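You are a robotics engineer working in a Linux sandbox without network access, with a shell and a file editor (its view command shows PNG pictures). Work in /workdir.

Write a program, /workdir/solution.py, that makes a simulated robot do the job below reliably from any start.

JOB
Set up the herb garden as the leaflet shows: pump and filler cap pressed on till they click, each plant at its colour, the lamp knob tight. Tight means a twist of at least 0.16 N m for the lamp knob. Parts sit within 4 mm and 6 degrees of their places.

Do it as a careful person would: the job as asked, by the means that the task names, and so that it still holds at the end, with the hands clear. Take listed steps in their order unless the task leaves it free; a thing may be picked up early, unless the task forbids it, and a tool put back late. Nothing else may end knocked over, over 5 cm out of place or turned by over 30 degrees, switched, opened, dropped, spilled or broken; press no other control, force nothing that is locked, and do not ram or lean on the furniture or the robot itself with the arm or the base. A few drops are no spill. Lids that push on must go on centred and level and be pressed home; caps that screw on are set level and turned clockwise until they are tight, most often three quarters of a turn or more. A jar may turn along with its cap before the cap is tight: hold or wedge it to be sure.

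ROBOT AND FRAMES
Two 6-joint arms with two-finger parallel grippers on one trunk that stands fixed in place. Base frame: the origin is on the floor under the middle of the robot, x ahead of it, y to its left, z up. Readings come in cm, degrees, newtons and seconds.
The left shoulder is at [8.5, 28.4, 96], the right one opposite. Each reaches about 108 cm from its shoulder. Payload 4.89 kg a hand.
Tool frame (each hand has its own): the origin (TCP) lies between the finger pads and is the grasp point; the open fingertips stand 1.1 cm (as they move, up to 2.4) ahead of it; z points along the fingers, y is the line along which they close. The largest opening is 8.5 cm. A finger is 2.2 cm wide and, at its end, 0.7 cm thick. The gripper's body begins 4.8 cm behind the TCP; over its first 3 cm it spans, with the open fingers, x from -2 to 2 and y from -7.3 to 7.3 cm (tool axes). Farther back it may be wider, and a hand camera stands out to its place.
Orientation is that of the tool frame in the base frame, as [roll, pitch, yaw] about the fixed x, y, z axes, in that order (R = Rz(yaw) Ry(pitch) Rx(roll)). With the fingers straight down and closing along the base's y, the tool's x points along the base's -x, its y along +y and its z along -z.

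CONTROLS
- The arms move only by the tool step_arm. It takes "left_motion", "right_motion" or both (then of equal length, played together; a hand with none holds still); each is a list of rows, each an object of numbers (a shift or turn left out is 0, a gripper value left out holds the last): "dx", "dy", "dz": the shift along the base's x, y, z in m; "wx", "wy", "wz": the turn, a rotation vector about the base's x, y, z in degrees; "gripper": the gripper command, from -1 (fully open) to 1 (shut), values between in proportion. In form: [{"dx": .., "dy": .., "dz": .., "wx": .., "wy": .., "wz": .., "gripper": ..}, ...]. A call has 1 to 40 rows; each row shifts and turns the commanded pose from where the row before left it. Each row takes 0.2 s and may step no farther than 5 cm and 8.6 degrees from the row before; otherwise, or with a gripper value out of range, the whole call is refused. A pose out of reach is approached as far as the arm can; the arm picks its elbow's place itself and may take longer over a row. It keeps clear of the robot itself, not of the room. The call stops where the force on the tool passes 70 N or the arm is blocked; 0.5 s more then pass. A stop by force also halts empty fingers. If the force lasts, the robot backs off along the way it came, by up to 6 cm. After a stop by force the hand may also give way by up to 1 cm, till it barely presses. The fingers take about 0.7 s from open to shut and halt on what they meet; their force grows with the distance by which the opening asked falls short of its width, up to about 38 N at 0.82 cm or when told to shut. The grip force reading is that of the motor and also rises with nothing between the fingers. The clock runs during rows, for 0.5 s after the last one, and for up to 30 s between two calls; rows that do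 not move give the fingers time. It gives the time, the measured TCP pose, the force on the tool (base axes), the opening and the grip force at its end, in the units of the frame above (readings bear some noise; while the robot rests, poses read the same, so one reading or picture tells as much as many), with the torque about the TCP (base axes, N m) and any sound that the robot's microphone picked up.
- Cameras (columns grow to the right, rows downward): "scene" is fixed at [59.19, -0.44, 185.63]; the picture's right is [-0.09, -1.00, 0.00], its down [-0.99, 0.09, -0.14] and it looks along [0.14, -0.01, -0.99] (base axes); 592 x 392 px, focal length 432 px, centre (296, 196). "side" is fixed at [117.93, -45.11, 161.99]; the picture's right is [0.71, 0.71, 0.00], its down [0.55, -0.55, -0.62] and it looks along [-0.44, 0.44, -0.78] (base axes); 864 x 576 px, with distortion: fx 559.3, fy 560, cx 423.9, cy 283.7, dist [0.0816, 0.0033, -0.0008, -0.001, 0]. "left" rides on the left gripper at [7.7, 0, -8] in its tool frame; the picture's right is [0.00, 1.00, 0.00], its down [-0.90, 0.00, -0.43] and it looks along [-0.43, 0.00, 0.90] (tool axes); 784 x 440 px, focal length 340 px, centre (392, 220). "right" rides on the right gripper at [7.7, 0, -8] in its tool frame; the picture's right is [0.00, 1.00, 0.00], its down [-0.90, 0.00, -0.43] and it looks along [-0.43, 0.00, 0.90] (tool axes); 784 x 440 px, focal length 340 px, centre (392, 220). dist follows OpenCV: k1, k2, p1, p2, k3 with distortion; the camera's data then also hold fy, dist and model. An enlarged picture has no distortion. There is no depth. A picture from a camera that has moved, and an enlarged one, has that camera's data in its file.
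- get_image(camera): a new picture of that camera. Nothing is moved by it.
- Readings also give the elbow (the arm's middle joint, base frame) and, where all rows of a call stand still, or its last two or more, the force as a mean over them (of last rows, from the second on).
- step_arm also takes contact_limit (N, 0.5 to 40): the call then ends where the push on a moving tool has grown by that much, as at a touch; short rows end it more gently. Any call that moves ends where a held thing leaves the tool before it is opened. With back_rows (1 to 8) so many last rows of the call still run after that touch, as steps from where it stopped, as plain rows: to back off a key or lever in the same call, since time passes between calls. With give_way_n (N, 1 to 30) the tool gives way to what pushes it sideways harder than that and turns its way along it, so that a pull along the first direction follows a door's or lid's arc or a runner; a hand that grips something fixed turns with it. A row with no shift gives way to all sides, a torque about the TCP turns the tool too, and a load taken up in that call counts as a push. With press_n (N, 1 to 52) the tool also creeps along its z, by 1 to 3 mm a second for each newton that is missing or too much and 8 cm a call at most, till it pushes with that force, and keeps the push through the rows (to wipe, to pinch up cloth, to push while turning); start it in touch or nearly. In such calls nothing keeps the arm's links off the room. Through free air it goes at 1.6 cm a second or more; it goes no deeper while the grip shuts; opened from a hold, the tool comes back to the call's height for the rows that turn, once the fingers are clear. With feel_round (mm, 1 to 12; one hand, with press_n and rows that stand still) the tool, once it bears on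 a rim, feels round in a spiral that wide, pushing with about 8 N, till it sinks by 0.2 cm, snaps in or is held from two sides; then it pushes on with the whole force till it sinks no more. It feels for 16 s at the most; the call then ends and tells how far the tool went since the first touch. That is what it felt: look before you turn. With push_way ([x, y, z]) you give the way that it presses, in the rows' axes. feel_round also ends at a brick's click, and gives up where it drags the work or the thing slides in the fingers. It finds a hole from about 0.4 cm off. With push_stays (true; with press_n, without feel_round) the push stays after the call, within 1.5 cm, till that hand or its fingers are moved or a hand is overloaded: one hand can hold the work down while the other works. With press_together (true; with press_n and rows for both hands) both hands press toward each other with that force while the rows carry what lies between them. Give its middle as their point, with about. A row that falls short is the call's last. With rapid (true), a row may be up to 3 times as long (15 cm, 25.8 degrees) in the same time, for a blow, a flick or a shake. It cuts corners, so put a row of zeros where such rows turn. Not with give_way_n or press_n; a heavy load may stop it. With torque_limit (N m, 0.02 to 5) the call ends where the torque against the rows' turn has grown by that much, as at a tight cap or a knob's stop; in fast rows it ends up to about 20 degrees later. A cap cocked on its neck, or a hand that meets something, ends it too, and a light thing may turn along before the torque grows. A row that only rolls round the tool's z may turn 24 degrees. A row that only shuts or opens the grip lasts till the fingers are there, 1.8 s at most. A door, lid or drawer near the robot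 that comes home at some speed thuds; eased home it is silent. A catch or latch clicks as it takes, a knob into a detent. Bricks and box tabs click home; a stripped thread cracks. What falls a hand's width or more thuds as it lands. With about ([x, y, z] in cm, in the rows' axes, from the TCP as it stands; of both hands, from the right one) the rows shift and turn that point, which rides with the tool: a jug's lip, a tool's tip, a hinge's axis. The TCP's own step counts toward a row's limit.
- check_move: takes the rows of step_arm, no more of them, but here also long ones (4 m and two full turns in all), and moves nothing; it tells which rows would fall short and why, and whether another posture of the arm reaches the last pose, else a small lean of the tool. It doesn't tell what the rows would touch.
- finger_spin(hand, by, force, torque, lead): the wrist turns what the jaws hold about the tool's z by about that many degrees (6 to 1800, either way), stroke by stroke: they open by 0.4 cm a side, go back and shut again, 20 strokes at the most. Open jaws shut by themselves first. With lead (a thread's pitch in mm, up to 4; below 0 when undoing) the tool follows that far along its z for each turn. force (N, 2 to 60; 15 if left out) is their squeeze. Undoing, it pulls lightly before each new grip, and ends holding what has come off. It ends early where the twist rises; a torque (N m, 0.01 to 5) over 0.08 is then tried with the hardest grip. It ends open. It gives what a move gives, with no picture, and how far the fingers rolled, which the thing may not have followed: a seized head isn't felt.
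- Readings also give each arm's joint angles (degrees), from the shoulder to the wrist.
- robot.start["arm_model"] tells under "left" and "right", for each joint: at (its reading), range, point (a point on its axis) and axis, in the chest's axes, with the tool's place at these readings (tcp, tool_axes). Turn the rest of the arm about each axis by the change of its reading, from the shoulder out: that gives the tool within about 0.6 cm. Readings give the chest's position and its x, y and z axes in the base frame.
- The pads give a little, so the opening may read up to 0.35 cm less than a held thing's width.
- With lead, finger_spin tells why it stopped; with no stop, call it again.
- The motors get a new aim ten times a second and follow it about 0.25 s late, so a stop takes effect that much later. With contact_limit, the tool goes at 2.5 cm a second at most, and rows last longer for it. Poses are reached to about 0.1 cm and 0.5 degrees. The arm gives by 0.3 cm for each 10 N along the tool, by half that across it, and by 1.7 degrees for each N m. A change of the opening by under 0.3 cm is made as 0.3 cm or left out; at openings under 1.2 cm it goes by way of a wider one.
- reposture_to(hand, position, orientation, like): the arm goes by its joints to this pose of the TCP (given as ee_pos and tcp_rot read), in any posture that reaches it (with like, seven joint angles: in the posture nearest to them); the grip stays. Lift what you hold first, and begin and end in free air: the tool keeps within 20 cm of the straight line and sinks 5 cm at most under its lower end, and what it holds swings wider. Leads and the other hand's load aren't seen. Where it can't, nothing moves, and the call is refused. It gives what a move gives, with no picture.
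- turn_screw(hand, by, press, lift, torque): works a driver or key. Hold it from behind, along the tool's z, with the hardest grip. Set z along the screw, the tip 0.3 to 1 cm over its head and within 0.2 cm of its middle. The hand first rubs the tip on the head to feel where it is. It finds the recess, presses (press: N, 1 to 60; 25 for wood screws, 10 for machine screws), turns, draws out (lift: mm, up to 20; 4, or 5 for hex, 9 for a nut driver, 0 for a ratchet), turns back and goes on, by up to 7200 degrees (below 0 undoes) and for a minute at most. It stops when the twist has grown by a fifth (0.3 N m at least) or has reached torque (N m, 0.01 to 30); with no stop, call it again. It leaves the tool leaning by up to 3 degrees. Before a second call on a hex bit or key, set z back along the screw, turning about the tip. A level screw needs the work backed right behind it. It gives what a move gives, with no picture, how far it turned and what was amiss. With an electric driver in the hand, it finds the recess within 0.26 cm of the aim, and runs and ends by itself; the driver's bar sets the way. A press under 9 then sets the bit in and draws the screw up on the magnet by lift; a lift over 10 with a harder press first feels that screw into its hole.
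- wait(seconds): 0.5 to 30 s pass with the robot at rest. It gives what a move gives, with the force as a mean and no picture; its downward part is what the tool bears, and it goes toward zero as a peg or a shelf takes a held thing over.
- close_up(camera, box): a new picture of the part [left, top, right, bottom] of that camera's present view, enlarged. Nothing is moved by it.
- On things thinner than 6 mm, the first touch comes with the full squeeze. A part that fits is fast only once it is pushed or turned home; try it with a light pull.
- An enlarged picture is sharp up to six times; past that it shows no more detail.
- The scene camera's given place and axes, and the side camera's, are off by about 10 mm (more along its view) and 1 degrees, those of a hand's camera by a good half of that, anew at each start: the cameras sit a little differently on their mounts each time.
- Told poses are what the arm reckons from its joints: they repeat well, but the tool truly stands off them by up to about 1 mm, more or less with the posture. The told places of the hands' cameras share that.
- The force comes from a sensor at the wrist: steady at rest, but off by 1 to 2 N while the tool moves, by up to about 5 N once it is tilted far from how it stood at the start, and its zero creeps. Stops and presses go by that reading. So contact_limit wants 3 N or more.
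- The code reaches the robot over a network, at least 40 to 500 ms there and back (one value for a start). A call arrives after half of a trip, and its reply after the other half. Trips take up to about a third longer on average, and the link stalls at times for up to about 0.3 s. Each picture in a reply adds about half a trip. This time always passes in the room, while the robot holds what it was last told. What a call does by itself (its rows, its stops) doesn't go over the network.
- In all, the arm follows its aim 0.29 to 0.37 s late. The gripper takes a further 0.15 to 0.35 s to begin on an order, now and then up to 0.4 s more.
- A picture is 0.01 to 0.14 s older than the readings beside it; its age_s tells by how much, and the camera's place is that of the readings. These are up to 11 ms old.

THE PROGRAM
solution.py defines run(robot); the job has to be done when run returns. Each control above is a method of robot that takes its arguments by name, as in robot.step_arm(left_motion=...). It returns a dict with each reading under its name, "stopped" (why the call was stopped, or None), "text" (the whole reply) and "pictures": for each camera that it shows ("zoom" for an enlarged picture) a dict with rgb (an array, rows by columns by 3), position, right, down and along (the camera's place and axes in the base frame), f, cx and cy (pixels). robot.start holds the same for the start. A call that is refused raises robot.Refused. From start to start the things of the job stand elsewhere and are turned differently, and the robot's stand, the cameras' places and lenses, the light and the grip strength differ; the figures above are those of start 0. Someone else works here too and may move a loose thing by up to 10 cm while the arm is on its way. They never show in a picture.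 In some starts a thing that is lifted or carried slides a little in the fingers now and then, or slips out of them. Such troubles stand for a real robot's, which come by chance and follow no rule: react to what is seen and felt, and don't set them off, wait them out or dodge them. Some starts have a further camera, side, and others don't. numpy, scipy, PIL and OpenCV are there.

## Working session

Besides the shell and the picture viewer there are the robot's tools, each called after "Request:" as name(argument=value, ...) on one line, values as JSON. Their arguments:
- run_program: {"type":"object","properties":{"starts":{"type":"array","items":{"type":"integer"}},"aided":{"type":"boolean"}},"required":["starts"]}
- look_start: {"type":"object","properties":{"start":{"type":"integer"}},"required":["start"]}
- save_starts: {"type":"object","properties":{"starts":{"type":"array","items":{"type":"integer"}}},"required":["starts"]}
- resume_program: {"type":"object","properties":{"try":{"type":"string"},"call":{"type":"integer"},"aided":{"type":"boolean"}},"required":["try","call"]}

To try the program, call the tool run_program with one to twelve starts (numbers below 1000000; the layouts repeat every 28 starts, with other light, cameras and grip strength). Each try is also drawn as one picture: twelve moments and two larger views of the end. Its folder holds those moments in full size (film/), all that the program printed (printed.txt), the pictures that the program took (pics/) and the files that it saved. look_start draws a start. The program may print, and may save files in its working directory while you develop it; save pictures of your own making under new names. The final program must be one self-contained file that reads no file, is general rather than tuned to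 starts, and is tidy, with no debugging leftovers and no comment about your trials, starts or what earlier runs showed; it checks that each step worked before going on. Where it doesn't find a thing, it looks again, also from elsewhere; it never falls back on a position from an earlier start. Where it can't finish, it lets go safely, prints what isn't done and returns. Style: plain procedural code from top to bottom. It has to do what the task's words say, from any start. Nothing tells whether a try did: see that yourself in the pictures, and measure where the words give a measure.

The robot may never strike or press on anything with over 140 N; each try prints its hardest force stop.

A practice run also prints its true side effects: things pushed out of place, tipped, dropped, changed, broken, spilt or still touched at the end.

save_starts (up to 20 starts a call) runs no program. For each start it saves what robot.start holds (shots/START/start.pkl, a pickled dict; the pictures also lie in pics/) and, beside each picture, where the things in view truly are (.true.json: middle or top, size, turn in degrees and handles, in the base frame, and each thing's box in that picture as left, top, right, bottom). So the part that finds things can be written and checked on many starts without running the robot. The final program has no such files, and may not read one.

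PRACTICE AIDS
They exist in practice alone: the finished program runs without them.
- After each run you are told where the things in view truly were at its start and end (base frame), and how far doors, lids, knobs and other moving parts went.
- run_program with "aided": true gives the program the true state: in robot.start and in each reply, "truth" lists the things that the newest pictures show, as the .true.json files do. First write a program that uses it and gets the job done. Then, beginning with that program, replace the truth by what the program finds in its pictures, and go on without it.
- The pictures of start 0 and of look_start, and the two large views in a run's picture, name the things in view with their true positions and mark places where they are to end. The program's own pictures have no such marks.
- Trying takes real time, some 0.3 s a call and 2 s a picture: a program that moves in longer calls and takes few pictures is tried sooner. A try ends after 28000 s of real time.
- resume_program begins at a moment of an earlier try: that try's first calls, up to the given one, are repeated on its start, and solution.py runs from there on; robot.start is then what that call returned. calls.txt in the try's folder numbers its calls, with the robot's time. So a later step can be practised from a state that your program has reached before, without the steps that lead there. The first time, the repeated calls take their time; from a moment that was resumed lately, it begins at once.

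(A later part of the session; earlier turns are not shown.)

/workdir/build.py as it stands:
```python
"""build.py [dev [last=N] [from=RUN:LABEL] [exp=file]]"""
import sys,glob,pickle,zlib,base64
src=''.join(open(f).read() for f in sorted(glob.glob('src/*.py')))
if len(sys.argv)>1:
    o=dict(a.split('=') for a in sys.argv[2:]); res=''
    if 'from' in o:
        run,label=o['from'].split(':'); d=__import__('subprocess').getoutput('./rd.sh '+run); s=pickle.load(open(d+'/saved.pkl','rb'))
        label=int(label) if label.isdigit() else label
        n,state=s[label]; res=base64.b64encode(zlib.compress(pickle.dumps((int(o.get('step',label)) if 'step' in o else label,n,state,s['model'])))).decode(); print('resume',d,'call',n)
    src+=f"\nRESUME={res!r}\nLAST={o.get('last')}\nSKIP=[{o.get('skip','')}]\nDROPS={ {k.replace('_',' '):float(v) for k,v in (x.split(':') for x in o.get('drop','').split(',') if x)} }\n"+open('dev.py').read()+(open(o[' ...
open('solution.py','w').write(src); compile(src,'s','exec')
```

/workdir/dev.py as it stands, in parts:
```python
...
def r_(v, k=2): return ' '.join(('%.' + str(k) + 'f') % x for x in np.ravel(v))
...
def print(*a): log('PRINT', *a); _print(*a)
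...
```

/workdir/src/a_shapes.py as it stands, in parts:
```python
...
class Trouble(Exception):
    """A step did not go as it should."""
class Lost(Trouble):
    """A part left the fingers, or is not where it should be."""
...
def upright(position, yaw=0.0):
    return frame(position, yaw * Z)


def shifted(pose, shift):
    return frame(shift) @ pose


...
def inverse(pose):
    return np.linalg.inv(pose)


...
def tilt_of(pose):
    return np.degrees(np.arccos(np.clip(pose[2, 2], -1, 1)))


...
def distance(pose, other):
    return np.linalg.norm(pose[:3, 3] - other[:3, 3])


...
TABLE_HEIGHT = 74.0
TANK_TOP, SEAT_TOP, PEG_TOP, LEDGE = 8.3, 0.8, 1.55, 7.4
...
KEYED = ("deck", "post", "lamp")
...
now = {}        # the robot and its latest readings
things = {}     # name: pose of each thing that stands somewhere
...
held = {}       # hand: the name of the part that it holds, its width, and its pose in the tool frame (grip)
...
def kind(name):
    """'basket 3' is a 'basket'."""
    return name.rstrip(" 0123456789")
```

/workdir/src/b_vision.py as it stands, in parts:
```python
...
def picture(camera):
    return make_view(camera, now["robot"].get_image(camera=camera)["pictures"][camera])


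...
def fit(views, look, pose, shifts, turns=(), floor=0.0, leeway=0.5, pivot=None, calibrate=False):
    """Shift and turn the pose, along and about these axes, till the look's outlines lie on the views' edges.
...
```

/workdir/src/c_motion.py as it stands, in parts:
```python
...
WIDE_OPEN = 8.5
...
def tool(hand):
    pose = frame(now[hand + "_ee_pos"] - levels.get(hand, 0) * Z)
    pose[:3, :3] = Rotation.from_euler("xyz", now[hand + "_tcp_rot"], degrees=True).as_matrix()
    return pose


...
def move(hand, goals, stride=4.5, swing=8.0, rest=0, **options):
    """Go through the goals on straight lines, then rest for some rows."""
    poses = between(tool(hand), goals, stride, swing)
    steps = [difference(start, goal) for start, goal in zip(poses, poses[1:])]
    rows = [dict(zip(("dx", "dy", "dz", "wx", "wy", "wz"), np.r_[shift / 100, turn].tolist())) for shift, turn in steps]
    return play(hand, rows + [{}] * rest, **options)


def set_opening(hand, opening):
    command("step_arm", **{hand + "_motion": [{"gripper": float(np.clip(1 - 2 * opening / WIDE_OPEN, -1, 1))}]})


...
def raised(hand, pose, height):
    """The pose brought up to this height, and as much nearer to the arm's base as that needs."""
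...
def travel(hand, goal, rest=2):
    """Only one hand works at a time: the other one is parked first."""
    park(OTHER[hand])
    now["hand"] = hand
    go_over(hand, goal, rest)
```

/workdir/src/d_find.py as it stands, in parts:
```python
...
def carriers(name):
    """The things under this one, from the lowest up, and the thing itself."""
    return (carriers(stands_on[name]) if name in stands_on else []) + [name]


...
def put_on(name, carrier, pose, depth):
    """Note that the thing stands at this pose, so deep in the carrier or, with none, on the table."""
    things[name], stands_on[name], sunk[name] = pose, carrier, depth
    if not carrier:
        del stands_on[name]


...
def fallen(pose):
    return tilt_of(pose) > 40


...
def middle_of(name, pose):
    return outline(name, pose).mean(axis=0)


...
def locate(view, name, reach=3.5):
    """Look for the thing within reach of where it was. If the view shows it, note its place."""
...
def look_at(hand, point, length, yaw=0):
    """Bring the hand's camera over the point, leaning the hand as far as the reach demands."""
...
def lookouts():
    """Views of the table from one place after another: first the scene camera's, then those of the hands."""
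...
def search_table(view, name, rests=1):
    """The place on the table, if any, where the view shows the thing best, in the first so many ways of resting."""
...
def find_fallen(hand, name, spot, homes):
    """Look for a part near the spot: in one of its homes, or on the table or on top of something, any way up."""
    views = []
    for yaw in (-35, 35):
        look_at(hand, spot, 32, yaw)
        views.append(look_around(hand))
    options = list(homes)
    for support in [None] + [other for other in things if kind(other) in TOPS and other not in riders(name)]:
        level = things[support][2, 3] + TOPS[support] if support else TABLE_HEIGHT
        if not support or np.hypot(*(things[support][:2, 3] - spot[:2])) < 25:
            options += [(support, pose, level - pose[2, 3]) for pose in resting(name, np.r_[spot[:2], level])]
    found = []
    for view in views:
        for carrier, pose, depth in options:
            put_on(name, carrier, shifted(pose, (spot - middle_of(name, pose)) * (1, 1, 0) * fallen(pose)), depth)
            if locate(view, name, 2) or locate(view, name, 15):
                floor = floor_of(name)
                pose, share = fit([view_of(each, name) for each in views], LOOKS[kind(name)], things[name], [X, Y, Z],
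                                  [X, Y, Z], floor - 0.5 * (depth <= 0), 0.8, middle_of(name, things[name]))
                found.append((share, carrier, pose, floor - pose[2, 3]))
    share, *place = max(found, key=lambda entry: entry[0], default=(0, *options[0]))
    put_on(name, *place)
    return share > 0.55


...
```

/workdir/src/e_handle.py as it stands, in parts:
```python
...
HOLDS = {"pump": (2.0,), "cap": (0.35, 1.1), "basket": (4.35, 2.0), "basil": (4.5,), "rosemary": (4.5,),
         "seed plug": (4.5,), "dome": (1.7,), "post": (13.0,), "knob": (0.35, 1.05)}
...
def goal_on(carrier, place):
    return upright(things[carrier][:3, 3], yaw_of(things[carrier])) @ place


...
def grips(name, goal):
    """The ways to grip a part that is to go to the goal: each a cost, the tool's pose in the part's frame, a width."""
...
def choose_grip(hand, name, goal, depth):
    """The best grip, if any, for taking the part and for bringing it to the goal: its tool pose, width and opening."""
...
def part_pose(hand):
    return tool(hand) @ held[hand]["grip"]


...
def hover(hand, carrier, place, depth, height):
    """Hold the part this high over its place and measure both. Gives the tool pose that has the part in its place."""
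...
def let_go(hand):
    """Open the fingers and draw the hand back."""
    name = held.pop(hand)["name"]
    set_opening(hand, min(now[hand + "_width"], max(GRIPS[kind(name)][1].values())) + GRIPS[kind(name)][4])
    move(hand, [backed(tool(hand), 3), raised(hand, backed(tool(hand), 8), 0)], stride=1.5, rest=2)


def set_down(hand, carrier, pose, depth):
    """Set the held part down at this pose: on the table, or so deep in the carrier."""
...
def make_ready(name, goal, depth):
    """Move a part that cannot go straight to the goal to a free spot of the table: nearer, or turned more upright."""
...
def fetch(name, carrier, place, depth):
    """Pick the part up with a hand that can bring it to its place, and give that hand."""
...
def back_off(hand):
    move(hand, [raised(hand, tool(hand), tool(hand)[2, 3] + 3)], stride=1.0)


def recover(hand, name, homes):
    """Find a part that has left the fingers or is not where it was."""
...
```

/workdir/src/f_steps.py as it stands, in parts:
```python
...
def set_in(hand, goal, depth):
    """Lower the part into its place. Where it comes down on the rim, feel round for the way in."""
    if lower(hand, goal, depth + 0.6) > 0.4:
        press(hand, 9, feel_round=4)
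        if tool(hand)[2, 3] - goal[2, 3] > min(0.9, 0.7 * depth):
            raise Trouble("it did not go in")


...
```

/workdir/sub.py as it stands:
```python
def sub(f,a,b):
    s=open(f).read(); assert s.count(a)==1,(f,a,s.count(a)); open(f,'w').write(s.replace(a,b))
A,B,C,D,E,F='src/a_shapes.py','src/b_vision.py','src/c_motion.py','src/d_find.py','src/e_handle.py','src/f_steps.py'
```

```bash
cd /workdir && cat src/e_handle.py
```

```text
# ---------------------------------------------------------------- handling parts

# How a part is gripped: where along its x; the yaws of the hand with the part's width there; the height of the
# fingertips on it; how far behind the tips the pads bear; the spare opening; and the hand's leans that will do.
GRIPS = {
    "pump": (0, {0: 3.6}, 1.3, 1.0, 1.4, (0, 5, 10, 15, 20, 25, 30)),
    "deck": (0, {-45: 2.9, -15: 2.9, 15: 2.9, 45: 2.9}, 0.8, 0.6, 1.6, (0, 4, 8, 12, 16, 20)),
    "cap": (0, {0: 3.65}, 0.2, 0.55, 1.4, (0, 5, 10, 15, 20, 25)),
    "basket": (0, {0: 3.6}, FLANGE + 0.15, 0.35, 1.0, (0, 5, 10)),
    "basil": (-0.1, dict.fromkeys(range(-60, 61, 15), 2.2), 4.55, 0.6, 2.4, (30, 24, 18)),
    "rosemary": (0, {0: 2.2}, 4.55, 0.6, 2.0, (0, 6, 12, 18, 24, 30)),
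    "seed plug": (0, {0: 2.2}, 4.55, 0.6, 2.0, (0, 6, 12, 18, 24, 30)),
    "dome": (0, {0: 4.3}, 1.7, 1.0, 1.2, (0, 6, 12, 18, 24, 30)),
    "post": (0, {0: 2.0, 90: 1.4}, 13.0, 1.1, 2.4, (25, 30, 35, 40, 45, 50, 55, 60)),
    "lamp": (-3.2, {0: 2.6}, 0.25, 0.6, 2.0, (0, 5, 10, 15)),
    "knob": (0, {0: 2.75}, 0.3, 0.55, 1.4, (0, 6, 12, 18, 24, 30)),
}
WIDE = ("deck", "lamp")

# Where along its axis a part that has fallen over can be gripped.
HOLDS = {"pump": (2.0,), "cap": (0.35, 1.1), "basket": (4.35, 2.0), "basil": (4.5,), "rosemary": (4.5,),
         "seed plug": (4.5,), "dome": (1.7,), "post": (13.0,), "knob": (0.35, 1.05)}


def alike(pose, period):
    return [pose @ upright((0, 0, 0), yaw) for yaw in range(0, 360, period)]


def fitting(name, goal):
    """The poses in which the part sits in its place as well as in this one."""
    return alike(goal, PERIODS[name] if name in KEYED else 15)


def goal_on(carrier, place):
    return upright(things[carrier][:3, 3], yaw_of(things[carrier])) @ place


def best_of(hand, poses, balls, names, floor, rise):
    """The cost and the index of the best of these tool poses. The hand also needs room up to the rise above it."""
    costs = np.full(len(poses), np.inf)
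    for index, pose in enumerate(poses):
        if pose[2, 2] > -0.4 or abs(pose[2, 1]) > 0.35:
            continue
        ways = [pose, shifted(pose, rise / 2 * Z), shifted(pose, rise * Z), backed(pose, 2), backed(pose, 5)]
        spare = min(slack(hand, ways[0]), slack(hand, ways[2]))
        gap = clearance(hand, ways, balls, names, floor).min() if spare > 0.2 else -1
        if gap > 0.05:
            costs[index] = 1.5 / min(gap, 2.0) + 0.5 / min(spare, 2.0) + abs(heading(pose)) / 200
            costs[index] += abs(heading(pose) - heading(tool(hand))) / 400 + 10 * abs(pose[2, 1])
    return costs.min(), int(np.argmin(costs))


def grips(name, goal):
    """The ways to grip a part that is to go to the goal: each a cost, the tool's pose in the part's frame, a width."""
    x, widths, height, bearing, _, leans = GRIPS[kind(name)]
    if name == "knob" and goal[2, 3] > TABLE_HEIGHT + SHOULDER:
        leans = (0,)
    elif fallen(things[name]):
        return [(2 * (0.9 - bearing) + abs(abs(lean) % 90 - 45) / 30 + rank,
                 backed(pointing(up * Z, yaw, lean), fingertip(width) - bearing), width)
                for lean in range(-165, 180, 15) for yaw, width in widths.items() if yaw % 90 == 0
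                for rank, up in enumerate(HOLDS[kind(name)]) for bearing in (0.9, 0.5, 0.15, -0.2)[:3 + (name == "post")]]
    ups = [height + bearing * np.cos(np.radians(lean)) + 1.1 * np.sin(np.radians(lean)) for lean in leans]
    return [(abs(lean - leans[0]) / 15 + abs(yaw) / 30,
             backed(pointing((x, 0, up), yaw, lean), fingertip(width) - bearing), width)
            for lean, up in zip(leans, ups) for yaw, width in widths.items()]


def choose_grip(hand, name, goal, depth):
    """The best grip, if any, for taking the part and for bringing it to the goal: its tool pose, width and opening."""
    best, least, others = None, np.inf, others_than(name)
    starts = alike(things[name], 45 if kind(name) == "basil" and fallen(things[name]) else PERIODS.get(kind(name), 15))
    for cost, grip, width in grips(name, goal):
        opening = width + GRIPS[kind(name)][4]
        balls, picks = hand_balls(opening), [pose @ grip for pose in starts]
        more, index = best_of(hand, picks, balls, others, floor_of(name), max(sunk.get(name, 0), 0) + 1.5)
        if cost + more < least:
            places = [pose @ grip for pose in fitting(name, goal)]
            cost += more + best_of(hand, places, balls, others, goal[2, 3] + depth, max(depth, 0) + 2)[0]
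            if cost < least:
                best, least = (picks[index], width, opening), cost
    return best


def choose_hand(name, goal, depth):
    """A hand, if any, that can take the part and bring it to the goal. The one on the part's side goes first."""
    hands = sorted(SIDES, key=lambda hand: -SIDES[hand] * things[name][1, 3])
    return next((hand for hand in hands if choose_grip(hand, name, goal, depth)), None)


def see(hand, name):
    """Take a picture and measure the thing and what it stands on. Gives how far it is from where it was thought."""
    before = things[name]
    view = look_around(hand)
    for other in carriers(name):
        view = find(hand, other, view)
    return distance(before, things[name])


def take_hold(hand, name, goal, depth):
    """Look at the part from just above, go down to it and shut the fingers on it. Gives the grip and width."""
    settled = False
    for _ in range(5):
        choice = choose_grip(hand, name, goal, depth)
        if not choice:
            raise Trouble(f"the {hand} hand has no room or reach to grip the {name}")
        pose, width, opening = choice
        if settled and distance(tool(hand), backed(pose, 8)) < 3:
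            break
        if abs(now[hand + "_width"] - opening) > 0.3:
            set_opening(hand, opening)
        travel(hand, backed(pose, 8))
        settled = see(hand, name) < 1.5
    travel(hand, backed(pose, 5), rest=0)
    if move(hand, [pose], stride=0.3, rest=2, contact_limit=7)["stopped"]:
        raise Trouble(f"the fingers met something on their way down to the {name}")
    set_opening(hand, width - 0.45 if kind(name) == "dome" else 0)
    if abs(now[hand + "_width"] - width) > (1.3 if kind(name) == "basil" or fallen(things[name]) else 0.35):
        set_opening(hand, opening)
        raise Trouble(f"the fingers did not close on the {name}")
    grip = inverse(tool(hand)) @ things[name]
    if name not in WIDE:
        # The pads bring a slim part to their middle and line it up.
        grip = frame(grip[:3, 3] * (1, 0, 1), np.degrees(np.arctan2(grip[0, 2], grip[2, 2])) * Y)
        grip = grip @ frame(turn=90 * Z * (name == "post" and width < 1.7))
    return grip, width


def pick_up(hand, name, goal, depth):
    grip, width = take_hold(hand, name, goal, depth)
    held[hand] = {"name": name, "grip": grip, "width": min(width, now[hand + "_width"]),
                  "origin": (stands_on.pop(name, None), things.pop(name), sunk.get(name, 0))}
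    move(hand, [shifted(tool(hand), (max(sunk.pop(name, 0), 0) + 1.2) * Z)], stride=0.8)


def part_pose(hand):
    return tool(hand) @ held[hand]["grip"]


def measure_grip(hand, view):
    """See how the part sits in the fingers, in which it may have slid or turned. A clear dome shows too faintly."""
    name = held[hand]["name"]
    if kind(name) == "dome":
        return
    look, spin = LOOKS[kind(name)], [Z] * (name in WIDE)
    pose, share = fit([view], look, part_pose(hand), [X, Y] + [Z] * (name == "knob"), spin, leeway=0.4)
    if share < 0.75 or distance(pose, part_pose(hand)) > 0.2:
        slid, more = fit([view], look, pose, [X, Y, Z], [X, Y] + spin, leeway=0.4, pivot=carry(tool(hand), 1.5 * Z))
        if more > share + 0.1:
            pose, share = slid, more
    if share > 0.5:
        held[hand]["grip"] = inverse(tool(hand)) @ pose


def tool_for(hand, goal, depth):
    """The best tool pose that has the held part at the goal."""
    name = held[hand]["name"]
    poses = [pose @ inverse(held[hand]["grip"]) for pose in fitting(name, goal)]
    cost, index = best_of(hand, [shifted(pose, 0.5 * Z) for pose in poses], hand_balls(now[hand + "_width"] + 1),
                          things, goal[2, 3] + depth, max(depth, 0) + 0.5)
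    if cost == np.inf:
        raise Trouble(f"there is no room or reach to set the {name} in its place")
    return poses[index]


def hover(hand, carrier, place, depth, height):
    """Hold the part this high over its place and measure both. Gives the tool pose that has the part in its place."""
    for _ in range(4):
        above = raised(hand, shifted(tool_for(hand, goal_on(carrier, place), depth), height * Z), 0)
        before = goal_on(carrier, place)
        travel(hand, above)
        view = picture(hand)
        measure_grip(hand, view)
        if held[hand]["name"] in KEYED or carrier == "lamp" and locate(view, carrier, 1):
            break
        find(hand, carriers(carrier)[0], view)
        if distance(tool(hand), above) < 1 and distance(before, goal_on(carrier, place)) < 1:
            break
    goal = tool_for(hand, goal_on(carrier, place), depth)
    if distance(tool(hand), shifted(goal, height * Z)) > 3:
        travel(hand, raised(hand, shifted(goal, height * Z), 0))
    return goal


def lower(hand, goal, height, force=4):
    """Come down on the goal from this height till the part touches. Gives how much too high it then stands."""
    move(hand, [shifted(goal, height * Z)], stride=1.5, rest=2)
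    if not move(hand, [shifted(goal, (height - 0.1) * Z), shifted(goal, -0.7 * Z)], stride=0.12, contact_limit=force)["stopped"]:
        raise Trouble("it met nothing at its place")
    return tool(hand)[2, 3] - goal[2, 3]


def press(hand, force, **options):
    """Push the part down with this force, then ease off."""
    play(hand, [{}] * 10, press_n=force, push_way=[0, 0, -1], **options)
    move(hand, [shifted(tool(hand), 0.025 * force * Z)], stride=0.3)


def let_go(hand):
    """Open the fingers and draw the hand back."""
    name = held.pop(hand)["name"]
    set_opening(hand, min(now[hand + "_width"], max(GRIPS[kind(name)][1].values())) + GRIPS[kind(name)][4])
    move(hand, [backed(tool(hand), 3), raised(hand, backed(tool(hand), 8), 0)], stride=1.5, rest=2)


def set_down(hand, carrier, pose, depth):
    """Set the held part down at this pose: on the table, or so deep in the carrier."""
    name = held[hand]["name"]
    travel(hand, raised(hand, shifted(tool_for(hand, pose, depth), (max(depth, 0) + 2.5) * Z), 0))
    measure_grip(hand, picture(hand))
    lower(hand, tool_for(hand, pose, depth), max(depth, 0) + 1.2)
    put_on(name, carrier, pose, depth)
    let_go(hand)


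def make_ready(name, goal, depth):
    """Move a part that cannot go straight to the goal to a free spot of the table: nearer, or turned more upright."""
    start = (stands_on.get(name), things[name], sunk.get(name, 0))
    spots = [upright((x, y, TABLE_HEIGHT)) for x in np.arange(table["front"] + 5, 95, 4) for y in np.arange(-36, 37, 4)]
    gaps = clearance(None, spots, np.array([(0, 0, 1, 0)]), others_than(name))
    costs = [60 / np.clip(gap, 0.1, 12) + np.hypot(spot[0, 3] - 65, spot[1, 3]) / 10 for spot, gap in zip(spots, gaps)]
    spots = [spots[index] for index in np.argsort(costs)[:30]]
    ways = [(spot, goal, depth) for spot in spots if name != "post"]
    if fallen(things[name]):
        ways += [(turned(pose, yaw * Z, middle_of(name, pose)), *((goal, depth) if name == "post" else (spot, 0)))
                 for spot in spots[:12] for pose in resting(name, spot[:3, 3]) if 40 < tilt_of(pose) < 140
                 for yaw in range(0, 360, 45)]
    for pose, onward, onward_depth in ways:
        hand = choose_hand(name, pose, TABLE_HEIGHT - pose[2, 3])
        put_on(name, None, pose, TABLE_HEIGHT - pose[2, 3])
        leads_on = hand and choose_hand(name, onward, onward_depth)
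        put_on(name, *start)
        if leads_on:
            pick_up(hand, name, pose, TABLE_HEIGHT - pose[2, 3])
            return set_down(hand, None, pose, TABLE_HEIGHT - pose[2, 3])
    raise Trouble(f"no hand can bring the {name} to its place")


def preview(hand, name, carrier, place):
    """Measure a part's place with the empty hand, since the camera will not see it once the part is in the hand."""
    for _ in range(3):
        before = goal_on(carrier, place)
        if name == "lamp":
            grip = inverse(things[name]) @ choose_grip(hand, name, before, 0)[0]
            travel(hand, raised(hand, shifted(before @ grip, Z), 0))
        else:
            look_at(hand, things["tank"][:3, 3] + TANK_TOP * Z, 26)
        view = find(hand, carriers(carrier)[0], picture(hand))
        if name == "lamp":
            things["post"] = fit([view], LOOKS["post"], things["post"], [X, Y], floor=before[2, 3] - 3)[0]
        if distance(before, goal_on(carrier, place)) < 1:
            return


def fetch(name, carrier, place, depth):
    """Pick the part up with a hand that can bring it to its place, and give that hand."""
    for _ in range(4):
        hand = choose_hand(name, goal_on(carrier, place), depth)
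        if hand:
            break
        make_ready(name, goal_on(carrier, place), depth)
    if name in KEYED:
        set_opening(hand, max(GRIPS[name][1].values()) + GRIPS[name][4])
        preview(hand, name, carrier, place)
    pick_up(hand, name, goal_on(carrier, place), depth)
    return hand


def back_off(hand):
    move(hand, [raised(hand, tool(hand), tool(hand)[2, 3] + 3)], stride=1.0)


def recover(hand, name, homes):
    """Find a part that has left the fingers or is not where it was."""
    if hand in held:
        carrier, pose, depth = held[hand]["origin"]
        homes = [(carrier, pose, depth)] * (depth > 0) + homes
        things[name] = part_pose(hand)
        let_go(hand)
    spot = np.r_[middle_of(name, things.pop(name))[:2], TABLE_HEIGHT + 3]
    stands_on.pop(name, None)
    set_opening(hand, WIDE_OPEN)
    if find_fallen(hand, name, spot, homes):
        return
    for view in lookouts():
        pose = search_table(view, name, 3)
        if pose is not None and find_fallen("left" if pose[1, 3] > 0 else "right", name, middle_of(name, pose), homes):
            return
    raise Trouble(f"the {name} was not found again")


def sits(hand, name):
    """Whether a picture shows the part where it has been put."""
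    view = picture(hand)
    locate(view, carriers(name)[0], 1)
    goal = things[name]
    found = kind(name) == "dome" or locate(view, name, 1.5)
    now["off"] = np.r_[(inverse(goal) @ things[name])[:3, 3], found]
    return found and distance(goal, things[name]) < 0.9


def install(name, carrier, place, depth, height, seat):
    """Bring a part to its place on the carrier, seat it, and see that it sits there. Gives the hand that did it."""
    for attempt in range(8):
        try:
            if held and (name in KEYED or attempt % 2 == 0):
                set_down(now["hand"], *held[now["hand"]]["origin"])
            hand = now["hand"] if held else fetch(name, carrier, place, depth)
            seat(hand, hover(hand, carrier, place, depth, height), depth)
            put_on(name, carrier, goal_on(carrier, place), depth)
            let_go(hand)
            if sits(hand, name) or name == "deck":
                return hand
            raise Lost("it is not seen at its place")
        except Lost as trouble:
            print(f"{name}: {trouble}")
            recover(now["hand"], name, [(carrier, goal_on(carrier, place), depth)] * (depth > 0))
            if distance(things[name], goal_on(carrier, place)) < 0.6 and tilt_of(things[name]) < 6 and depth > 0:
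                put_on(name, carrier, goal_on(carrier, place), depth)
                return now["hand"]
        except Trouble as trouble:
            print(f"{name}: {trouble}")
            back_off(now["hand"])
    raise Trouble(f"the {name} could not be put in its place")
```

```bash
cd /workdir && cat src/f_steps.py dev.py
```

```text
# ---------------------------------------------------------------- the steps

KNOB_TORQUE, PITCH_MM = 0.25, 1


def click_on(hand, goal, depth):
    """Press the part on till it clicks."""
    clicks = now["clicks"]
    high = lower(hand, goal, 2.0, 6)
    if high < 0.5:
        press(hand, 32)
    if now["clicks"] == clicks:
        press(hand, 38, feel_round=4)
    if now["clicks"] == clicks:
        raise Trouble("it did not click")


def set_in(hand, goal, depth):
    """Lower the part into its place. Where it comes down on the rim, feel round for the way in."""
    if lower(hand, goal, depth + 0.6) > 0.4:
        press(hand, 9, feel_round=4)
        if tool(hand)[2, 3] - goal[2, 3] > min(0.9, 0.7 * depth):
            raise Trouble("it did not go in")


def fit_pump():
    install("pump", "tank", frame(SEAT_TOP * Z), 0, 9.5, click_on)


def fit_deck():
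    place = frame(LEDGE * Z)
    for _ in range(3):
        hand = install("deck", "tank", place, 0, 2.8, lambda hand, goal, _: set_in(hand, goal, TANK_TOP - LEDGE))
        things["deck"], share = fit([picture(hand)], LOOKS["deck"], things["deck"], [X, Y, Z], [X, Y, Z])
        if share > 0.8 and tilt_of(things["deck"]) < 0.8 and abs(things["deck"][2, 3] - TABLE_HEIGHT - LEDGE) < 0.25:
            break
    else:
        raise Trouble("the deck does not lie flat in the tank")
    # From here on the tank is measured by the deck's rings.
    del things["pump"], stands_on["pump"], stands_on["deck"]
    things["deck"] = upright((*things["deck"][:2, 3], TABLE_HEIGHT + LEDGE), yaw_of(things["deck"]))
    put_on("tank", "deck", things["deck"] @ inverse(place), 0)


def reach_to_stud(hand, tank):
    """The hand's spare reach where it holds the knob straight over the post of a tank that stands there."""
    return slack(hand, pointing(carry(tank, (SOCKET_X, 0, SOCKET_FLOOR + STUD_TOP + 4)), 0, 0))


def free_spot():
    """The best free place to which the tank can slide, so that a hand reaches straight down onto its post."""
    start, balls, others = things["tank"], part_balls("tank", np.eye(4)), others_than("deck")
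    spots = [upright((x, y, TABLE_HEIGHT), yaw) for x in np.arange(table["front"] + 8, start[0, 3] + 1, 1.0)
             for y in start[1, 3] + np.arange(-8, 8.1, 1.0) for yaw in (-8, 0, 8)]
    spots = [spot for spot in spots if max(reach_to_stud(hand, spot) for hand in SIDES) > 1]
    costs = [3 * (reach_to_stud("right", spot) < 1) + 4 / np.clip(gap, 0.1, 3) + distance(start, spot) / 10
             + abs(yaw_of(spot)) / 20 for spot, gap in zip(spots, clearance(None, spots, balls, others))]
    need = min(0.5, clearance(None, [start], balls, others)[0] - 0.1)
    for index in np.argsort(costs)[:200]:
        for corner in (start, shifted(start, -5 * X), shifted(spots[index], 8 * X)):
            if clearance(None, between(start, [corner, spots[index]], 1, 2), balls, others).min() > need:
                return corner, spots[index]
    raise Trouble("there is no room to bring the tank within reach")


def pull_tank():
    """Slide the tank nearer by the deck's neck: the knob can only be turned from straight above."""
    for _ in range(4):
        if max(reach_to_stud(hand, things["tank"]) for hand in SIDES) > 0.3:
            return
        try:
            goal = free_spot()[1] @ frame(LEDGE * Z)
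            hand = choose_hand("deck", goal, 0) or now["hand"]
            grip, width = take_hold(hand, "deck", goal, 0)
            way = [pose @ frame(LEDGE * Z) @ inverse(grip) for pose in free_spot()]
            held[hand] = {"name": "deck", "grip": grip, "width": width}
            move(hand, way, stride=0.5, swing=1.5, contact_limit=15)
        except Trouble as trouble:
            print(f"tank: {trouble}")
        hand = now["hand"]
        if held:
            relocate("deck", upright((*part_pose(hand)[:2, 3], TABLE_HEIGHT + LEDGE), yaw_of(part_pose(hand))))
            let_go(hand)
        see(hand, "deck")
    raise Trouble("the tank could not be brought within reach")


def fit_cap():
    install("cap", "deck", frame(CAP_FOOT * Z), 0, 3.5, click_on)


def fit_baskets():
    for number, ((x, y), _) in enumerate(RINGS, 1):
        install(f"basket {number}", "deck", frame((x, y, DECK_TOP - FLANGE)), FLANGE, FLANGE + 2, set_in)


def fit_plants():
    depth = BASKET_TOP - PLUG_FOOT
    for plant, colour in (("basil", "purple"), ("rosemary", "green"), ("seed plug", "orange")):
        baskets = [f"basket {number}" for number, ring in enumerate(RINGS, 1) if ring[1] == colour]
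        for number, basket in enumerate(baskets, 1):
            install(f"{plant} {number}", basket, frame(PLUG_FOOT * Z), depth, depth + 1.5, set_in)


def fit_domes():
    for number, ((x, y), _) in enumerate([ring for ring in RINGS if ring[1] == "orange"], 1):
        install(f"dome {number}", "deck", frame((x, y, DECK_TOP)), 0, 4, lambda hand, goal, _: set_in(hand, goal, 2.0))


def fit_post():
    yaw = (yaw_of(things["block"]) + 45) % 90 - 45
    look_at("right", things["block"][:3, 3] + 8 * Z, 30, yaw)
    view = find("right", "block", picture("right"))
    poses = [things["block"] @ upright(HOLDER_FLOOR * Z, yaw) for yaw in (0, 90)]
    shares = [fit([view], LOOKS["post"], pose, [X, Y], floor=floor_of("post"), leeway=0.3)[1] for pose in poses]
    things["post"] = poses[int(np.argmax(shares))]
    depth = TANK_TOP - SOCKET_FLOOR
    install("post", "tank", frame((SOCKET_X, 0, SOCKET_FLOOR)), depth, depth + 2, set_in)


def fit_lamp():
    install("lamp", "post", frame(SHOULDER * Z), 0, 4.0, lambda hand, goal, _: set_in(hand, goal, STUD_TOP - SHOULDER))


def screw_on(hand, goal, depth):
    """Set the knob on the stud and turn it till it is down and stays put under the full twist."""
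    grip, unloaded = held[hand]["grip"], now[hand + "_wrist_force"][2]
    lower(hand, goal, 1.8)
    for options in ({}, {"feel_round": 3}):
        press(hand, 7, **options)
        if tool(hand)[2, 3] - goal[2, 3] < 0.82:
            break
    else:
        move(hand, [shifted(tool(hand), 0.9 * Z)], stride=0.2, rest=4)
        if now[hand + "_wrist_force"][2] > unloaded - 2:
            raise Trouble("it did not go onto the stud")
        press(hand, 7)
    knob, tight = part_pose(hand), 0
    for _ in range(12):
        reply = command("finger_spin", hand=hand, by=720, force=20, torque=KNOB_TORQUE, lead=PITCH_MM)
        knob, share = fit([picture(hand)], LOOKS["knob"], knob, [X, Y, Z])
        if share < 0.5:
            raise Lost("it came off the stud")
        down = knob[2, 3] - (goal @ grip)[2, 3] < 0.3
        tight = tight + 1 if down and "torque asked" in str(reply["stopped"]) else 0
        if tight >= 2 and reply["fingers rolled"] < 20:
            return
        move(hand, [upright(knob[:3, 3], yaw_of(goal @ grip)) @ inverse(grip)], stride=0.3, rest=2)
    raise Trouble("the knob did not get tight")


def fit_knob():
    install("knob", "lamp", frame(HUB_TOP * Z), 0, 5.0, screw_on)


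STEPS = [("finding the parts", survey), ("the pump", fit_pump), ("the deck", fit_deck), ("pull", pull_tank),
         ("the cap", fit_cap), ("the baskets", fit_baskets), ("the plants", fit_plants), ("the domes", fit_domes),
         ("the post", fit_post), ("the lamp", fit_lamp), ("the knob", fit_knob)]


def run(robot):
    now.update(robot.start, robot=robot)
    for _, step in STEPS:
        step()
    park(now["hand"])


# ================================================================ DEV HOOKS
import pickle, time, traceback, base64, zlib
_truth = []
_log = open('log.txt', 'w'); _t0 = time.time(); _n = [0]; _pics = []; _drawn = {}
STATE = ('things', 'stands_on', 'sunk', 'held', 'gains', 'mounts', 'levels', 'table')
def log(*a):
    _print('[%d %.0f]' % (_n[0], time.time() - _t0), *a, file=_log); _log.flush()
def r_(v, k=2): return ' '.join(('%.' + str(k) + 'f') % x for x in np.ravel(v))
def P_(p): return '(%s y%.1f t%.1f)' % (r_(p[:3, 3]), yaw_of(p), tilt_of(p))
class Counted:
    def __init__(s, robot): s.r = robot; s.start = robot.start; s.Refused = robot.Refused
    def __getattr__(s, name):
        def call(**kw):
            try: r = getattr(s.r, name)(**kw)
            except s.r.Refused as e:
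                log('REFUSED', name, e); raise
            _n[0] += 1
            if name == 'get_image':
                for t in r.get('truth') or []:
                    if not any(k['name'] == t['name'] and np.linalg.norm(np.subtract(k['centre'], t['centre'])) < 0.6 for k in _truth):
                        _truth.append(t); log('    TRUTH', t['name'], t['centre'], t['yaw'], 'tilt', t['tilt'])
            if name not in ('get_image', 'close_up'):
                h = kw.get('hand') or ('left' if 'left_motion' in kw else 'right')
                opts = {k: v for k, v in kw.items() if not k.endswith('motion') and k != 'push_way'}
                T = frame(r[h + '_ee_pos']); T[:3, :3] = Rotation.from_euler('xyz', r[h + '_tcp_rot'], degrees=True).as_matrix()
                extra = [l for l in r['text'].split('\n') if l and not l.startswith(('left_', 'right_', 'chest', 't:')) and 'joints allow' not in l]
                log('  .', name if name != 'step_arm' else len(kw.get(h + '_motion')), h[0], r_(T[:3, 3]), 'y%.1f l%.1f' % (heading(T), 180 - tilt_of(T)), 'F', r_(r[h + '_wrist_force'], 1), 'M', r_(r[h + '_wrist_torque']), 'w', r[h + '_width'], opts or '', ' / '.join(extra))
            return r
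        return call
def _wrap(name, after):
    f = globals()[name]
    def g(*a, **k):
        r = f(*a, **k); after(r, *a, **k); return r
    globals()[name] = g
def _key(look): return next((k for k, v in LOOKS.items() if v is look), None) or next((kind(h['name']) for h in held.values()), '?')
def _after_view(v, camera, shown):
    v['id'] = _n[0]
    _pics.append(dict(id=_n[0], camera=camera, jpg=cv2.imencode('.png', np.asarray(shown['rgb']))[1], shown={k: x for k, x in shown.items() if k != 'rgb'},
                      now={k: x for k, x in now.items() if k.startswith(('left_', 'right_'))}, state=pickle.dumps({k: globals()[k] for k in STATE}), drawn=_drawn.setdefault(_n[0], [])))
def _after_fit(r, views, look, pose, *a, **k):
    log('    fit', _key(look), _score.pop() if _score else '', P_(r[0]), 'q%.2f' % r[1], 'd', r_(r[0][:3, 3] - pose[:3, 3]))
    _drawn[views[0]['id']].append((_key(look), r[0], k.get('floor', a[2] if len(a) > 2 else 0)))
_depth = [0]; _score = []; _search = search
def search(view, look, poses, reach, *a, **k):
    _depth[0] += 1; r = _search(view, look, poses, reach, *a, **k); _depth[0] -= 1
    if not _depth[0]:
        _score[:] = ['s%.2f' % r[0][0]]
        if reach[0] > 5 or r[0][0] < LEAST_SCORES.get(_key(look), 0.35): log('    SEARCH', _key(look), 'reach', reach[0], _score.pop(), P_(r[0][1]))
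    return r
_wrap('make_view', _after_view); _wrap('fit', _after_fit)
_wrap('lower', lambda r, *a, **k: log('  lower: high by %.2f' % r))
_wrap('install', lambda r, name, *a, **k: (log('INSTALLED', name, r_(now['off'])), checkpoint(name)))
_wrap('measure_grip', lambda r, h, v: log('  grip', r_(held[h]['grip'][:3, 3]), 'part', P_(part_pose(h))))
_wrap('take_hold', lambda r, h, name, *a, **k: log('  HOLD', name, r_(tool(h)[:3, 3]), 'y%.0f l%.0f' % (heading(tool(h)), 180 - tilt_of(tool(h))), 'slack %.1f' % slack(h, tool(h)), 'w', now[h + '_width']))
_relocate = relocate
def relocate(name, pose):
    if distance(things[name], pose) > 2 and 'right' in mounts and _n[0] > 44 and name != 'deck' and 'find_fallen' not in [f.name for f in traceback.extract_stack()]: log('MOVED', name, r_(things[name][:2, 3], 1), '->', r_(pose[:2, 3], 1))
    _relocate(name, pose)
_play = play
def play(hand, rows, **options):
    name = held[hand]['name'] if hand in held else None
    if name in DROPS and len(rows) > 7 and not options and 'origin' in held[hand] and max(abs(r.get('dx', 0)) + abs(r.get('dy', 0)) + abs(r.get('dz', 0)) for r in rows) > 0.015:
        k = int(DROPS.pop(name) * (len(rows) - 3)); log('DROP', name, 'row', k, 'of', len(rows))
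        rows = rows[:k + 2]; rows[max(k - 2, 0)]['gripper'] = float(np.clip(1 - 2 * (now[hand + '_width'] + 0.9) / 8.5, -1, 1))
        command('step_arm', **{hand + '_motion': rows}); raise Lost('dropped for practice')
    return _play(hand, rows, **options)
_wrap('find_fallen', lambda r, h, name, *a: log('FALLEN', name, r, stands_on.get(name), 'mid', r_(middle_of(name, things[name]), 1), 'tilt %.0f' % tilt_of(things[name]), 'floor %.1f' % floor_of(name)))
_print = print
def print(*a): log('PRINT', *a); _print(*a)
_saved = {}
def checkpoint(label):
    _saved[label] = (_n[0], pickle.dumps({k: globals()[k] for k in STATE}))
    log('=====', label, 'call', _n[0], 't', now.get('t'))
def _step(index, step):
    def g():
        checkpoint(index); step()
    return g
_run = run
def run(robot):
    first = 0; _truth.extend(robot.start.get('truth') or [])
    if RESUME:
        first, _n[0], state, model = pickle.loads(zlib.decompress(base64.b64decode(RESUME)))
        for k, v in pickle.loads(state).items(): globals()[k].update(v)
        robot.start.setdefault('arm_model', model); now.update(clicks=0, hand='right')
    _saved['model'] = robot.start['arm_model']
    try:
        if 'experiment' in globals():
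            now.update(robot.start, robot=Counted(robot)); experiment()
        else:
            STEPS[:] = [(w, _step(i, s)) for i, (w, s) in enumerate(STEPS)]
            STEPS[:] = [s for i, s in enumerate(STEPS) if i not in SKIP and (first if isinstance(first, int) else 0) <= i < (LAST or 99)]
            _run(Counted(robot))
    except Exception:
        log(traceback.format_exc()); _print(traceback.format_exc()[-200:])
    checkpoint('end')
    pickle.dump(_saved, open('saved.pkl', 'wb')); pickle.dump(_pics, open('views.pkl', 'wb'))
```

```bash
cd /workdir && tail -c 6500 solution.py | grep -n "DROPS=\|LAST=\|SKIP=" ; grep -n "^DROPS=\|^LAST=\|^SKIP=" solution.py; ls runs | tail -8; cat rd.sh
```

```text
2:SKIP=[]
3:DROPS={'pump': 0.3, 'cap': 0.3, 'basket 1': 0.15, 'basket 2': 0.4, 'basket 3': 0.6, 'basket 4': 0.9, 'dome 1': 0.3}
1419:LAST=None
1420:SKIP=[]
1421:DROPS={'pump': 0.3, 'cap': 0.3, 'basket 1': 0.15, 'basket 2': 0.4, 'basket 3': 0.6, 'basket 4': 0.9, 'dome 1': 0.3}
021_start5
022_start3
023_start0
023_start10
023_start6
023_start7
023_start8
023_start9
#!/bin/bash
# rd.sh 21 | 21s3 -> run folder(s)
if [[ $1 == *s* ]]; then echo runs/$(printf %03d ${1%s*})_start${1#*s}; else ls -dv runs/$(printf %03d $1)_*; fi
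```

```bash
cd /workdir && python3 - <<'EOF'
from sub import *
s=open(E).read()
i=s.index('def back_off(hand):')
s=s[:i]+'''def recover(hand, name, homes):
    """Find a part that has left the fingers or is not where it was."""
    if hand in held:
        homes = homes + [held[hand]["origin"]]
        things[name] = part_pose(hand)
        let_go(hand)
    spot = np.r_[middle_of(name, things[name])[:2], TABLE_HEIGHT]
    put_on(name, None, upright(spot), 0)
    set_opening(hand, WIDE_OPEN)
    if find_fallen(hand, name, spot, homes):
        return
    for view in lookouts():
        pose = search_table(view, name, 3)
        if pose is not None and find_fallen("left" if pose[1, 3] > 0 else "right", name, middle_of(name, pose), homes):
            return
    raise Trouble(f"the {name} was not found again")


def sits(hand, name):
    """Whether a picture shows the part where it has been put."""
    view = picture(hand)
    locate(view, carriers(name)[0], 1)
    goal = things[name]
    found = kind(name) == "dome" or locate(view, name, 1.5)
    now["off"] = np.r_[(inverse(goal) @ things[name])[:3, 3], found]
    return found and distance(goal, things[name]) < 0.9


def install(name, carrier, place, depth, height, seat):
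    """Bring a part to its place on the carrier, seat it, and see that it sits there."""
    trouble, seated = None, name not in FASTENED
    for attempt in range(8):
        try:
            if isinstance(trouble, Lost):
                recover(now["hand"], name, [(carrier, goal_on(carrier, place), depth)])
                if seated and distance(things[name], goal_on(carrier, place)) < 0.6 and tilt_of(things[name]) < 6:
                    return put_on(name, carrier, goal_on(carrier, place), depth)
            elif trouble:
                move(now["hand"], [raised(now["hand"], tool(now["hand"]), tool(now["hand"])[2, 3] + 3)], stride=1.0)
                if held and (name in KEYED or attempt % 2 == 0):
                    set_down(now["hand"], *held[now["hand"]]["origin"])
            hand = now["hand"] if held else fetch(name, carrier, place, depth)
            seat(hand, hover(hand, carrier, place, depth, height), depth)
            seated = True
            put_on(name, carrier, goal_on(carrier, place), depth)
            let_go(hand)
            if sits(hand, name) or name == "deck":
                return
            raise Lost("it is not seen at its place")
        except Trouble as error:
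            trouble = error
            print(f"{name}: {trouble}")
    raise Trouble(f"the {name} could not be put in its place")

'''
open(E,'w').write(s)
sub(E,'''WIDE = ("deck", "lamp")
''','''WIDE = ("deck", "lamp")
FASTENED = ("pump", "cap", "knob")
''')
sub(E,'''    elif fallen(things[name]):
        return [(2''','''    elif fallen(things[name]):
        return [(2''')
sub(E,'enumerate(HOLDS[kind(name)])','enumerate(HOLDS.get(kind(name), ()))')
sub(E,'''        make_ready(name, goal_on(carrier, place), depth)
    if name in KEYED:''','''        make_ready(name, goal_on(carrier, place), depth)
    else:
        raise Trouble(f"no hand can bring the {name} to its place")
    if name in KEYED:''')
sub(E,'''            grip = inverse(things[name]) @ choose_grip(hand, name, before, 0)[0]
''','''            grip = min(grips(name, before), key=lambda way: way[0])[1] if False else inverse(things[name]) @ choose_grip(hand, name, before, 0)[0]
''')
sub(E,'''min(grips(name, before), key=lambda way: way[0])[1] if False else inverse(things[name]) @ choose_grip(hand, name, before, 0)[0]
''','''inverse(things[name]) @ choose_grip(hand, name, before, 0)[0]
''')
sub(E,'''def choose_grip(hand, name, goal, depth):
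    """The best grip, if any, for taking''','''def choose_grip(hand, name, goal, depth):
    """The best grip, if any, for taking''')
sub(E,'''        if name == "lamp":
            grip = inverse(things[name]) @ choose_grip(hand, name, before, 0)[0]
            travel(hand, raised(hand, shifted(before @ grip, Z), 0))
''','''        choice = name == "lamp" and choose_grip(hand, name, before, 0)
        if choice:
            travel(hand, raised(hand, shifted(before @ inverse(things[name]) @ choice[0], Z), 0))
''')
sub(E,'''        if name == "lamp":
            things["post"] = fit(''','''        if choice:
            things["post"] = fit(''')
sub(F,'''        hand = install("deck", "tank", place, 0, 2.8, lambda hand, goal, _: set_in(hand, goal, TANK_TOP - LEDGE))
        things["deck"], share = fit([picture(hand)],''','''        install("deck", "tank", place, 0, 2.8, lambda hand, goal, _: set_in(hand, goal, TANK_TOP - LEDGE))
        things["deck"], share = fit([picture(now["hand"])],''')
sub(D,'''    views = []
    for yaw in (-35, 35):
        look_at(hand, spot, 32, yaw)''','''    views = []
    for yaw in (-35, 35):
        look_at(hand, spot + 3 * Z, 32, yaw)''')
sub('dev.py',"r_(now['off'])","r_(now.pop('off', [0,0,0,2]))")
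EOF
python3 build.py dev drop=pump:.3,cap:.3,basket_1:.15,basket_2:.4,basket_3:.6,basket_4:.9,dome_1:.3
```

```text
(no output)
```

Request:
run_program(starts=[11,12,1], aided=true)

```text
start 11: the program ran to its end; ended at 65 s after 23 calls; force stops 0; side effects: none; picture: runs/024_start11/film.png
truly, at the start (base frame, cm): garden tank middle [87.8, 1.8, 78.1], turned -88.0 degrees; planting deck middle [68.5, 2.2, 75.1], turned -91.0 degrees; grow basket middle [74.3, 40.8, 76.9], turned -113.0 degrees; purple basil seedling middle [96.4, 41.8, 78.8], turned -70.0 degrees; grow basket middle [72.0, 35.1, 76.9], turned -113.0 degrees; purple basil seedling middle [94.9, 28.1, 78.8], turned -20.0 degrees; grow basket middle [69.6, 29.3, 76.9], turned -113.0 degrees; rosemary seedling middle [100.7, 30.2, 79.9], turned 30.0 degrees; grow basket middle [80.1, 38.4, 76.9], turned -113.0 degrees; rosemary seedling middle [92.8, 33.9, 79.9], turned 80.0 degrees; grow basket middle [77.7, 32.7, 76.9], turned -113.0 degrees; seed plug middle [90.6, 39.7, 77.2], turned 130.0 degrees; grow basket middle [75.3, 27.0, 76.9], turned -113.0 degrees; seed plug middle [98.6, 36.0, 77.2], turned -180.0 degrees; clear dome middle [93.4, -17.8, 75.8], turned -96.0 degrees; clear dome middle [90.7, -24.9, 75.8], turned -112.0 degrees
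truly, at the end (base frame, cm): garden tank middle [87.8, 1.8, 78.1], turned -88.0 degrees; planting deck middle [68.5, 2.2, 75.1], turned -91.0 degrees; grow basket middle [74.3, 40.8, 76.9], turned -113.0 degrees; purple basil seedling middle [96.4, 41.8, 78.8], turned -70.0 degrees; grow basket middle [72.0, 35.1, 76.9], turned -113.0 degrees; purple basil seedling middle [94.9, 28.1, 78.8], turned -20.0 degrees; grow basket middle [69.6, 29.3, 76.9], turned -113.0 degrees; rosemary seedling middle [100.7, 30.2, 79.9], turned 30.0 degrees; grow basket middle [80.1, 38.4, 76.9], turned -113.0 degrees; rosemary seedling middle [92.8, 33.9, 79.9], turned 80.0 degrees; grow basket middle [77.7, 32.7, 76.9], turned -113.0 degrees; seed plug middle [90.6, 39.7, 77.2], turned 130.0 degrees; grow basket middle [75.3, 27.0, 76.9], turned -113.0 degrees; seed plug middle [98.6, 36.0, 77.2], turned -180.0 degrees; clear dome middle [93.4, -17.8, 75.8], turned -96.0 degrees; clear dome middle [90.7, -24.9, 75.8], turned -112.0 degrees
ame) in PERIODS and name != "post" or fallen(before))
            ~~~~^~~~~~~~~~~~~~~~~~~~~~~~~~~~~~~~~~~~~~~~~~~~~~~~~~~~~~~~~~~~~~
TypeError: can't multiply sequence by non-int of type 'numpy.bool'

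start 12: the program ran to its end; ended at 65 s after 23 calls; force stops 0; side effects: none; picture: runs/024_start12/film.png
truly, at the start (base frame, cm): garden tank middle [91.9, 3.5, 78.1], turned -94.0 degrees; planting deck middle [70.5, 6.7, 75.1], turned -93.0 degrees; grow basket middle [70.5, 45.2, 76.9], turned -81.0 degrees; purple basil seedling middle [93.9, 44.0, 78.8], turned -77.0 degrees; grow basket middle [71.5, 39.1, 76.9], turned -81.0 degrees; purple basil seedling middle [90.7, 30.5, 78.8], turned -27.0 degrees; grow basket middle [72.5, 32.9, 76.9], turned -81.0 degrees; rosemary seedling middle [96.7, 31.9, 79.9], turned 23.0 degrees; grow basket middle [76.6, 46.2, 76.9], turned -81.0 degrees; rosemary seedling middle [89.3, 36.5, 79.9], turned 73.0 degrees; grow basket middle [77.6, 40.0, 76.9], turned -81.0 degrees; seed plug middle [87.9, 42.6, 77.2], turned 123.0 degrees; grow basket middle [78.6, 33.9, 76.9], turned -81.0 degrees; seed plug middle [95.3, 37.9, 77.2], turned 173.0 degrees; clear dome middle [97.2, -18.8, 75.8], turned -72.0 degrees; clear dome middle [92.2, -26.2, 75.8], turned -90.0 degrees
truly, at the end (base frame, cm): garden tank middle [91.9, 3.5, 78.1], turned -94.0 degrees; planting deck middle [70.5, 6.7, 75.1], turned -93.0 degrees; grow basket middle [70.5, 45.2, 76.9], turned -81.0 degrees; purple basil seedling middle [93.9, 44.0, 78.8], turned -77.0 degrees; grow basket middle [71.5, 39.1, 76.9], turned -81.0 degrees; purple basil seedling middle [90.7, 30.5, 78.8], turned -27.0 degrees; grow basket middle [72.5, 32.9, 76.9], turned -81.0 degrees; rosemary seedling middle [96.7, 31.9, 79.9], turned 23.0 degrees; grow basket middle [76.6, 46.2, 76.9], turned -81.0 degrees; rosemary seedling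 middle [89.3, 36.5, 79.9], turned 73.0 degrees; grow basket middle [77.6, 40.0, 76.9], turned -81.0 degrees; seed plug middle [87.9, 42.6, 77.2], turned 123.0 degrees; grow basket middle [78.6, 33.9, 76.9], turned -81.0 degrees; seed plug middle [95.3, 37.9, 77.2], turned 173.0 degrees; clear dome middle [97.2, -18.8, 75.8], turned -72.0 degrees; clear dome middle [92.2, -26.2, 75.8], turned -90.0 degrees
ame) in PERIODS and name != "post" or fallen(before))
            ~~~~^~~~~~~~~~~~~~~~~~~~~~~~~~~~~~~~~~~~~~~~~~~~~~~~~~~~~~~~~~~~~~
TypeError: can't multiply sequence by non-int of type 'numpy.bool'

start 1: the program ran to its end; ended at 65 s after 23 calls; force stops 0; side effects: none; picture: runs/024_start1/film.png
truly, at the start (base frame, cm): garden tank middle [90.7, 2.9, 78.1], turned -79.0 degrees; planting deck middle [68.5, 8.5, 75.1], turned -90.0 degrees; grow basket middle [73.8, 45.3, 76.9], turned -105.0 degrees; purple basil seedling middle [95.9, 38.6, 78.8], turned -93.0 degrees; grow basket middle [72.1, 39.3, 76.9], turned -105.0 degrees; purple basil seedling middle [89.0, 26.6, 78.8], turned -43.0 degrees; grow basket middle [70.5, 33.4, 76.9], turned -105.0 degrees; rosemary seedling middle [95.2, 26.2, 79.9], turned 7.0 degrees; grow basket middle [79.7, 43.7, 76.9], turned -105.0 degrees; rosemary seedling middle [89.3, 32.7, 79.9], turned 57.0 degrees; grow basket middle [78.1, 37.7, 76.9], turned -105.0 degrees; seed plug middle [89.7, 38.9, 77.2], turned 107.0 degrees; grow basket middle [76.5, 31.7, 76.9], turned -105.0 degrees; seed plug middle [95.5, 32.4, 77.2], turned 157.0 degrees; clear dome middle [93.9, -18.1, 75.8], turned -93.0 degrees; clear dome middle [91.0, -25.9, 75.8], turned -119.0 degrees
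truly, at the end (base frame, cm): garden tank middle [90.7, 2.9, 78.1], turned -79.0 degrees; planting deck middle [68.5, 8.5, 75.1], turned -90.0 degrees; grow basket middle [73.8, 45.3, 76.9], turned -105.0 degrees; purple basil seedling middle [95.9, 38.6, 78.8], turned -93.0 degrees; grow basket middle [72.1, 39.3, 76.9], turned -105.0 degrees; purple basil seedling middle [89.0, 26.6, 78.8], turned -43.0 degrees; grow basket middle [70.5, 33.4, 76.9], turned -105.0 degrees; rosemary seedling middle [95.2, 26.2, 79.9], turned 7.0 degrees; grow basket middle [79.7, 43.7, 76.9], turned -105.0 degrees; rosemary seedling middle [89.3, 32.7, 79.9], turned 57.0 degrees; grow basket middle [78.1, 37.7, 76.9], turned -105.0 degrees; seed plug middle [89.7, 38.9, 77.2], turned 107.0 degrees; grow basket middle [76.5, 31.7, 76.9], turned -105.0 degrees; seed plug middle [95.5, 32.4, 77.2], turned 157.0 degrees; clear dome middle [93.9, -18.1, 75.8], turned -93.0 degrees; clear dome middle [91.0, -25.9, 75.8], turned -119.0 degrees
ame) in PERIODS and name != "post" or fallen(before))
            ~~~~^~~~~~~~~~~~~~~~~~~~~~~~~~~~~~~~~~~~~~~~~~~~~~~~~~~~~~~~~~~~~~
TypeError: can't multiply sequence by non-int of type 'numpy.bool'
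```

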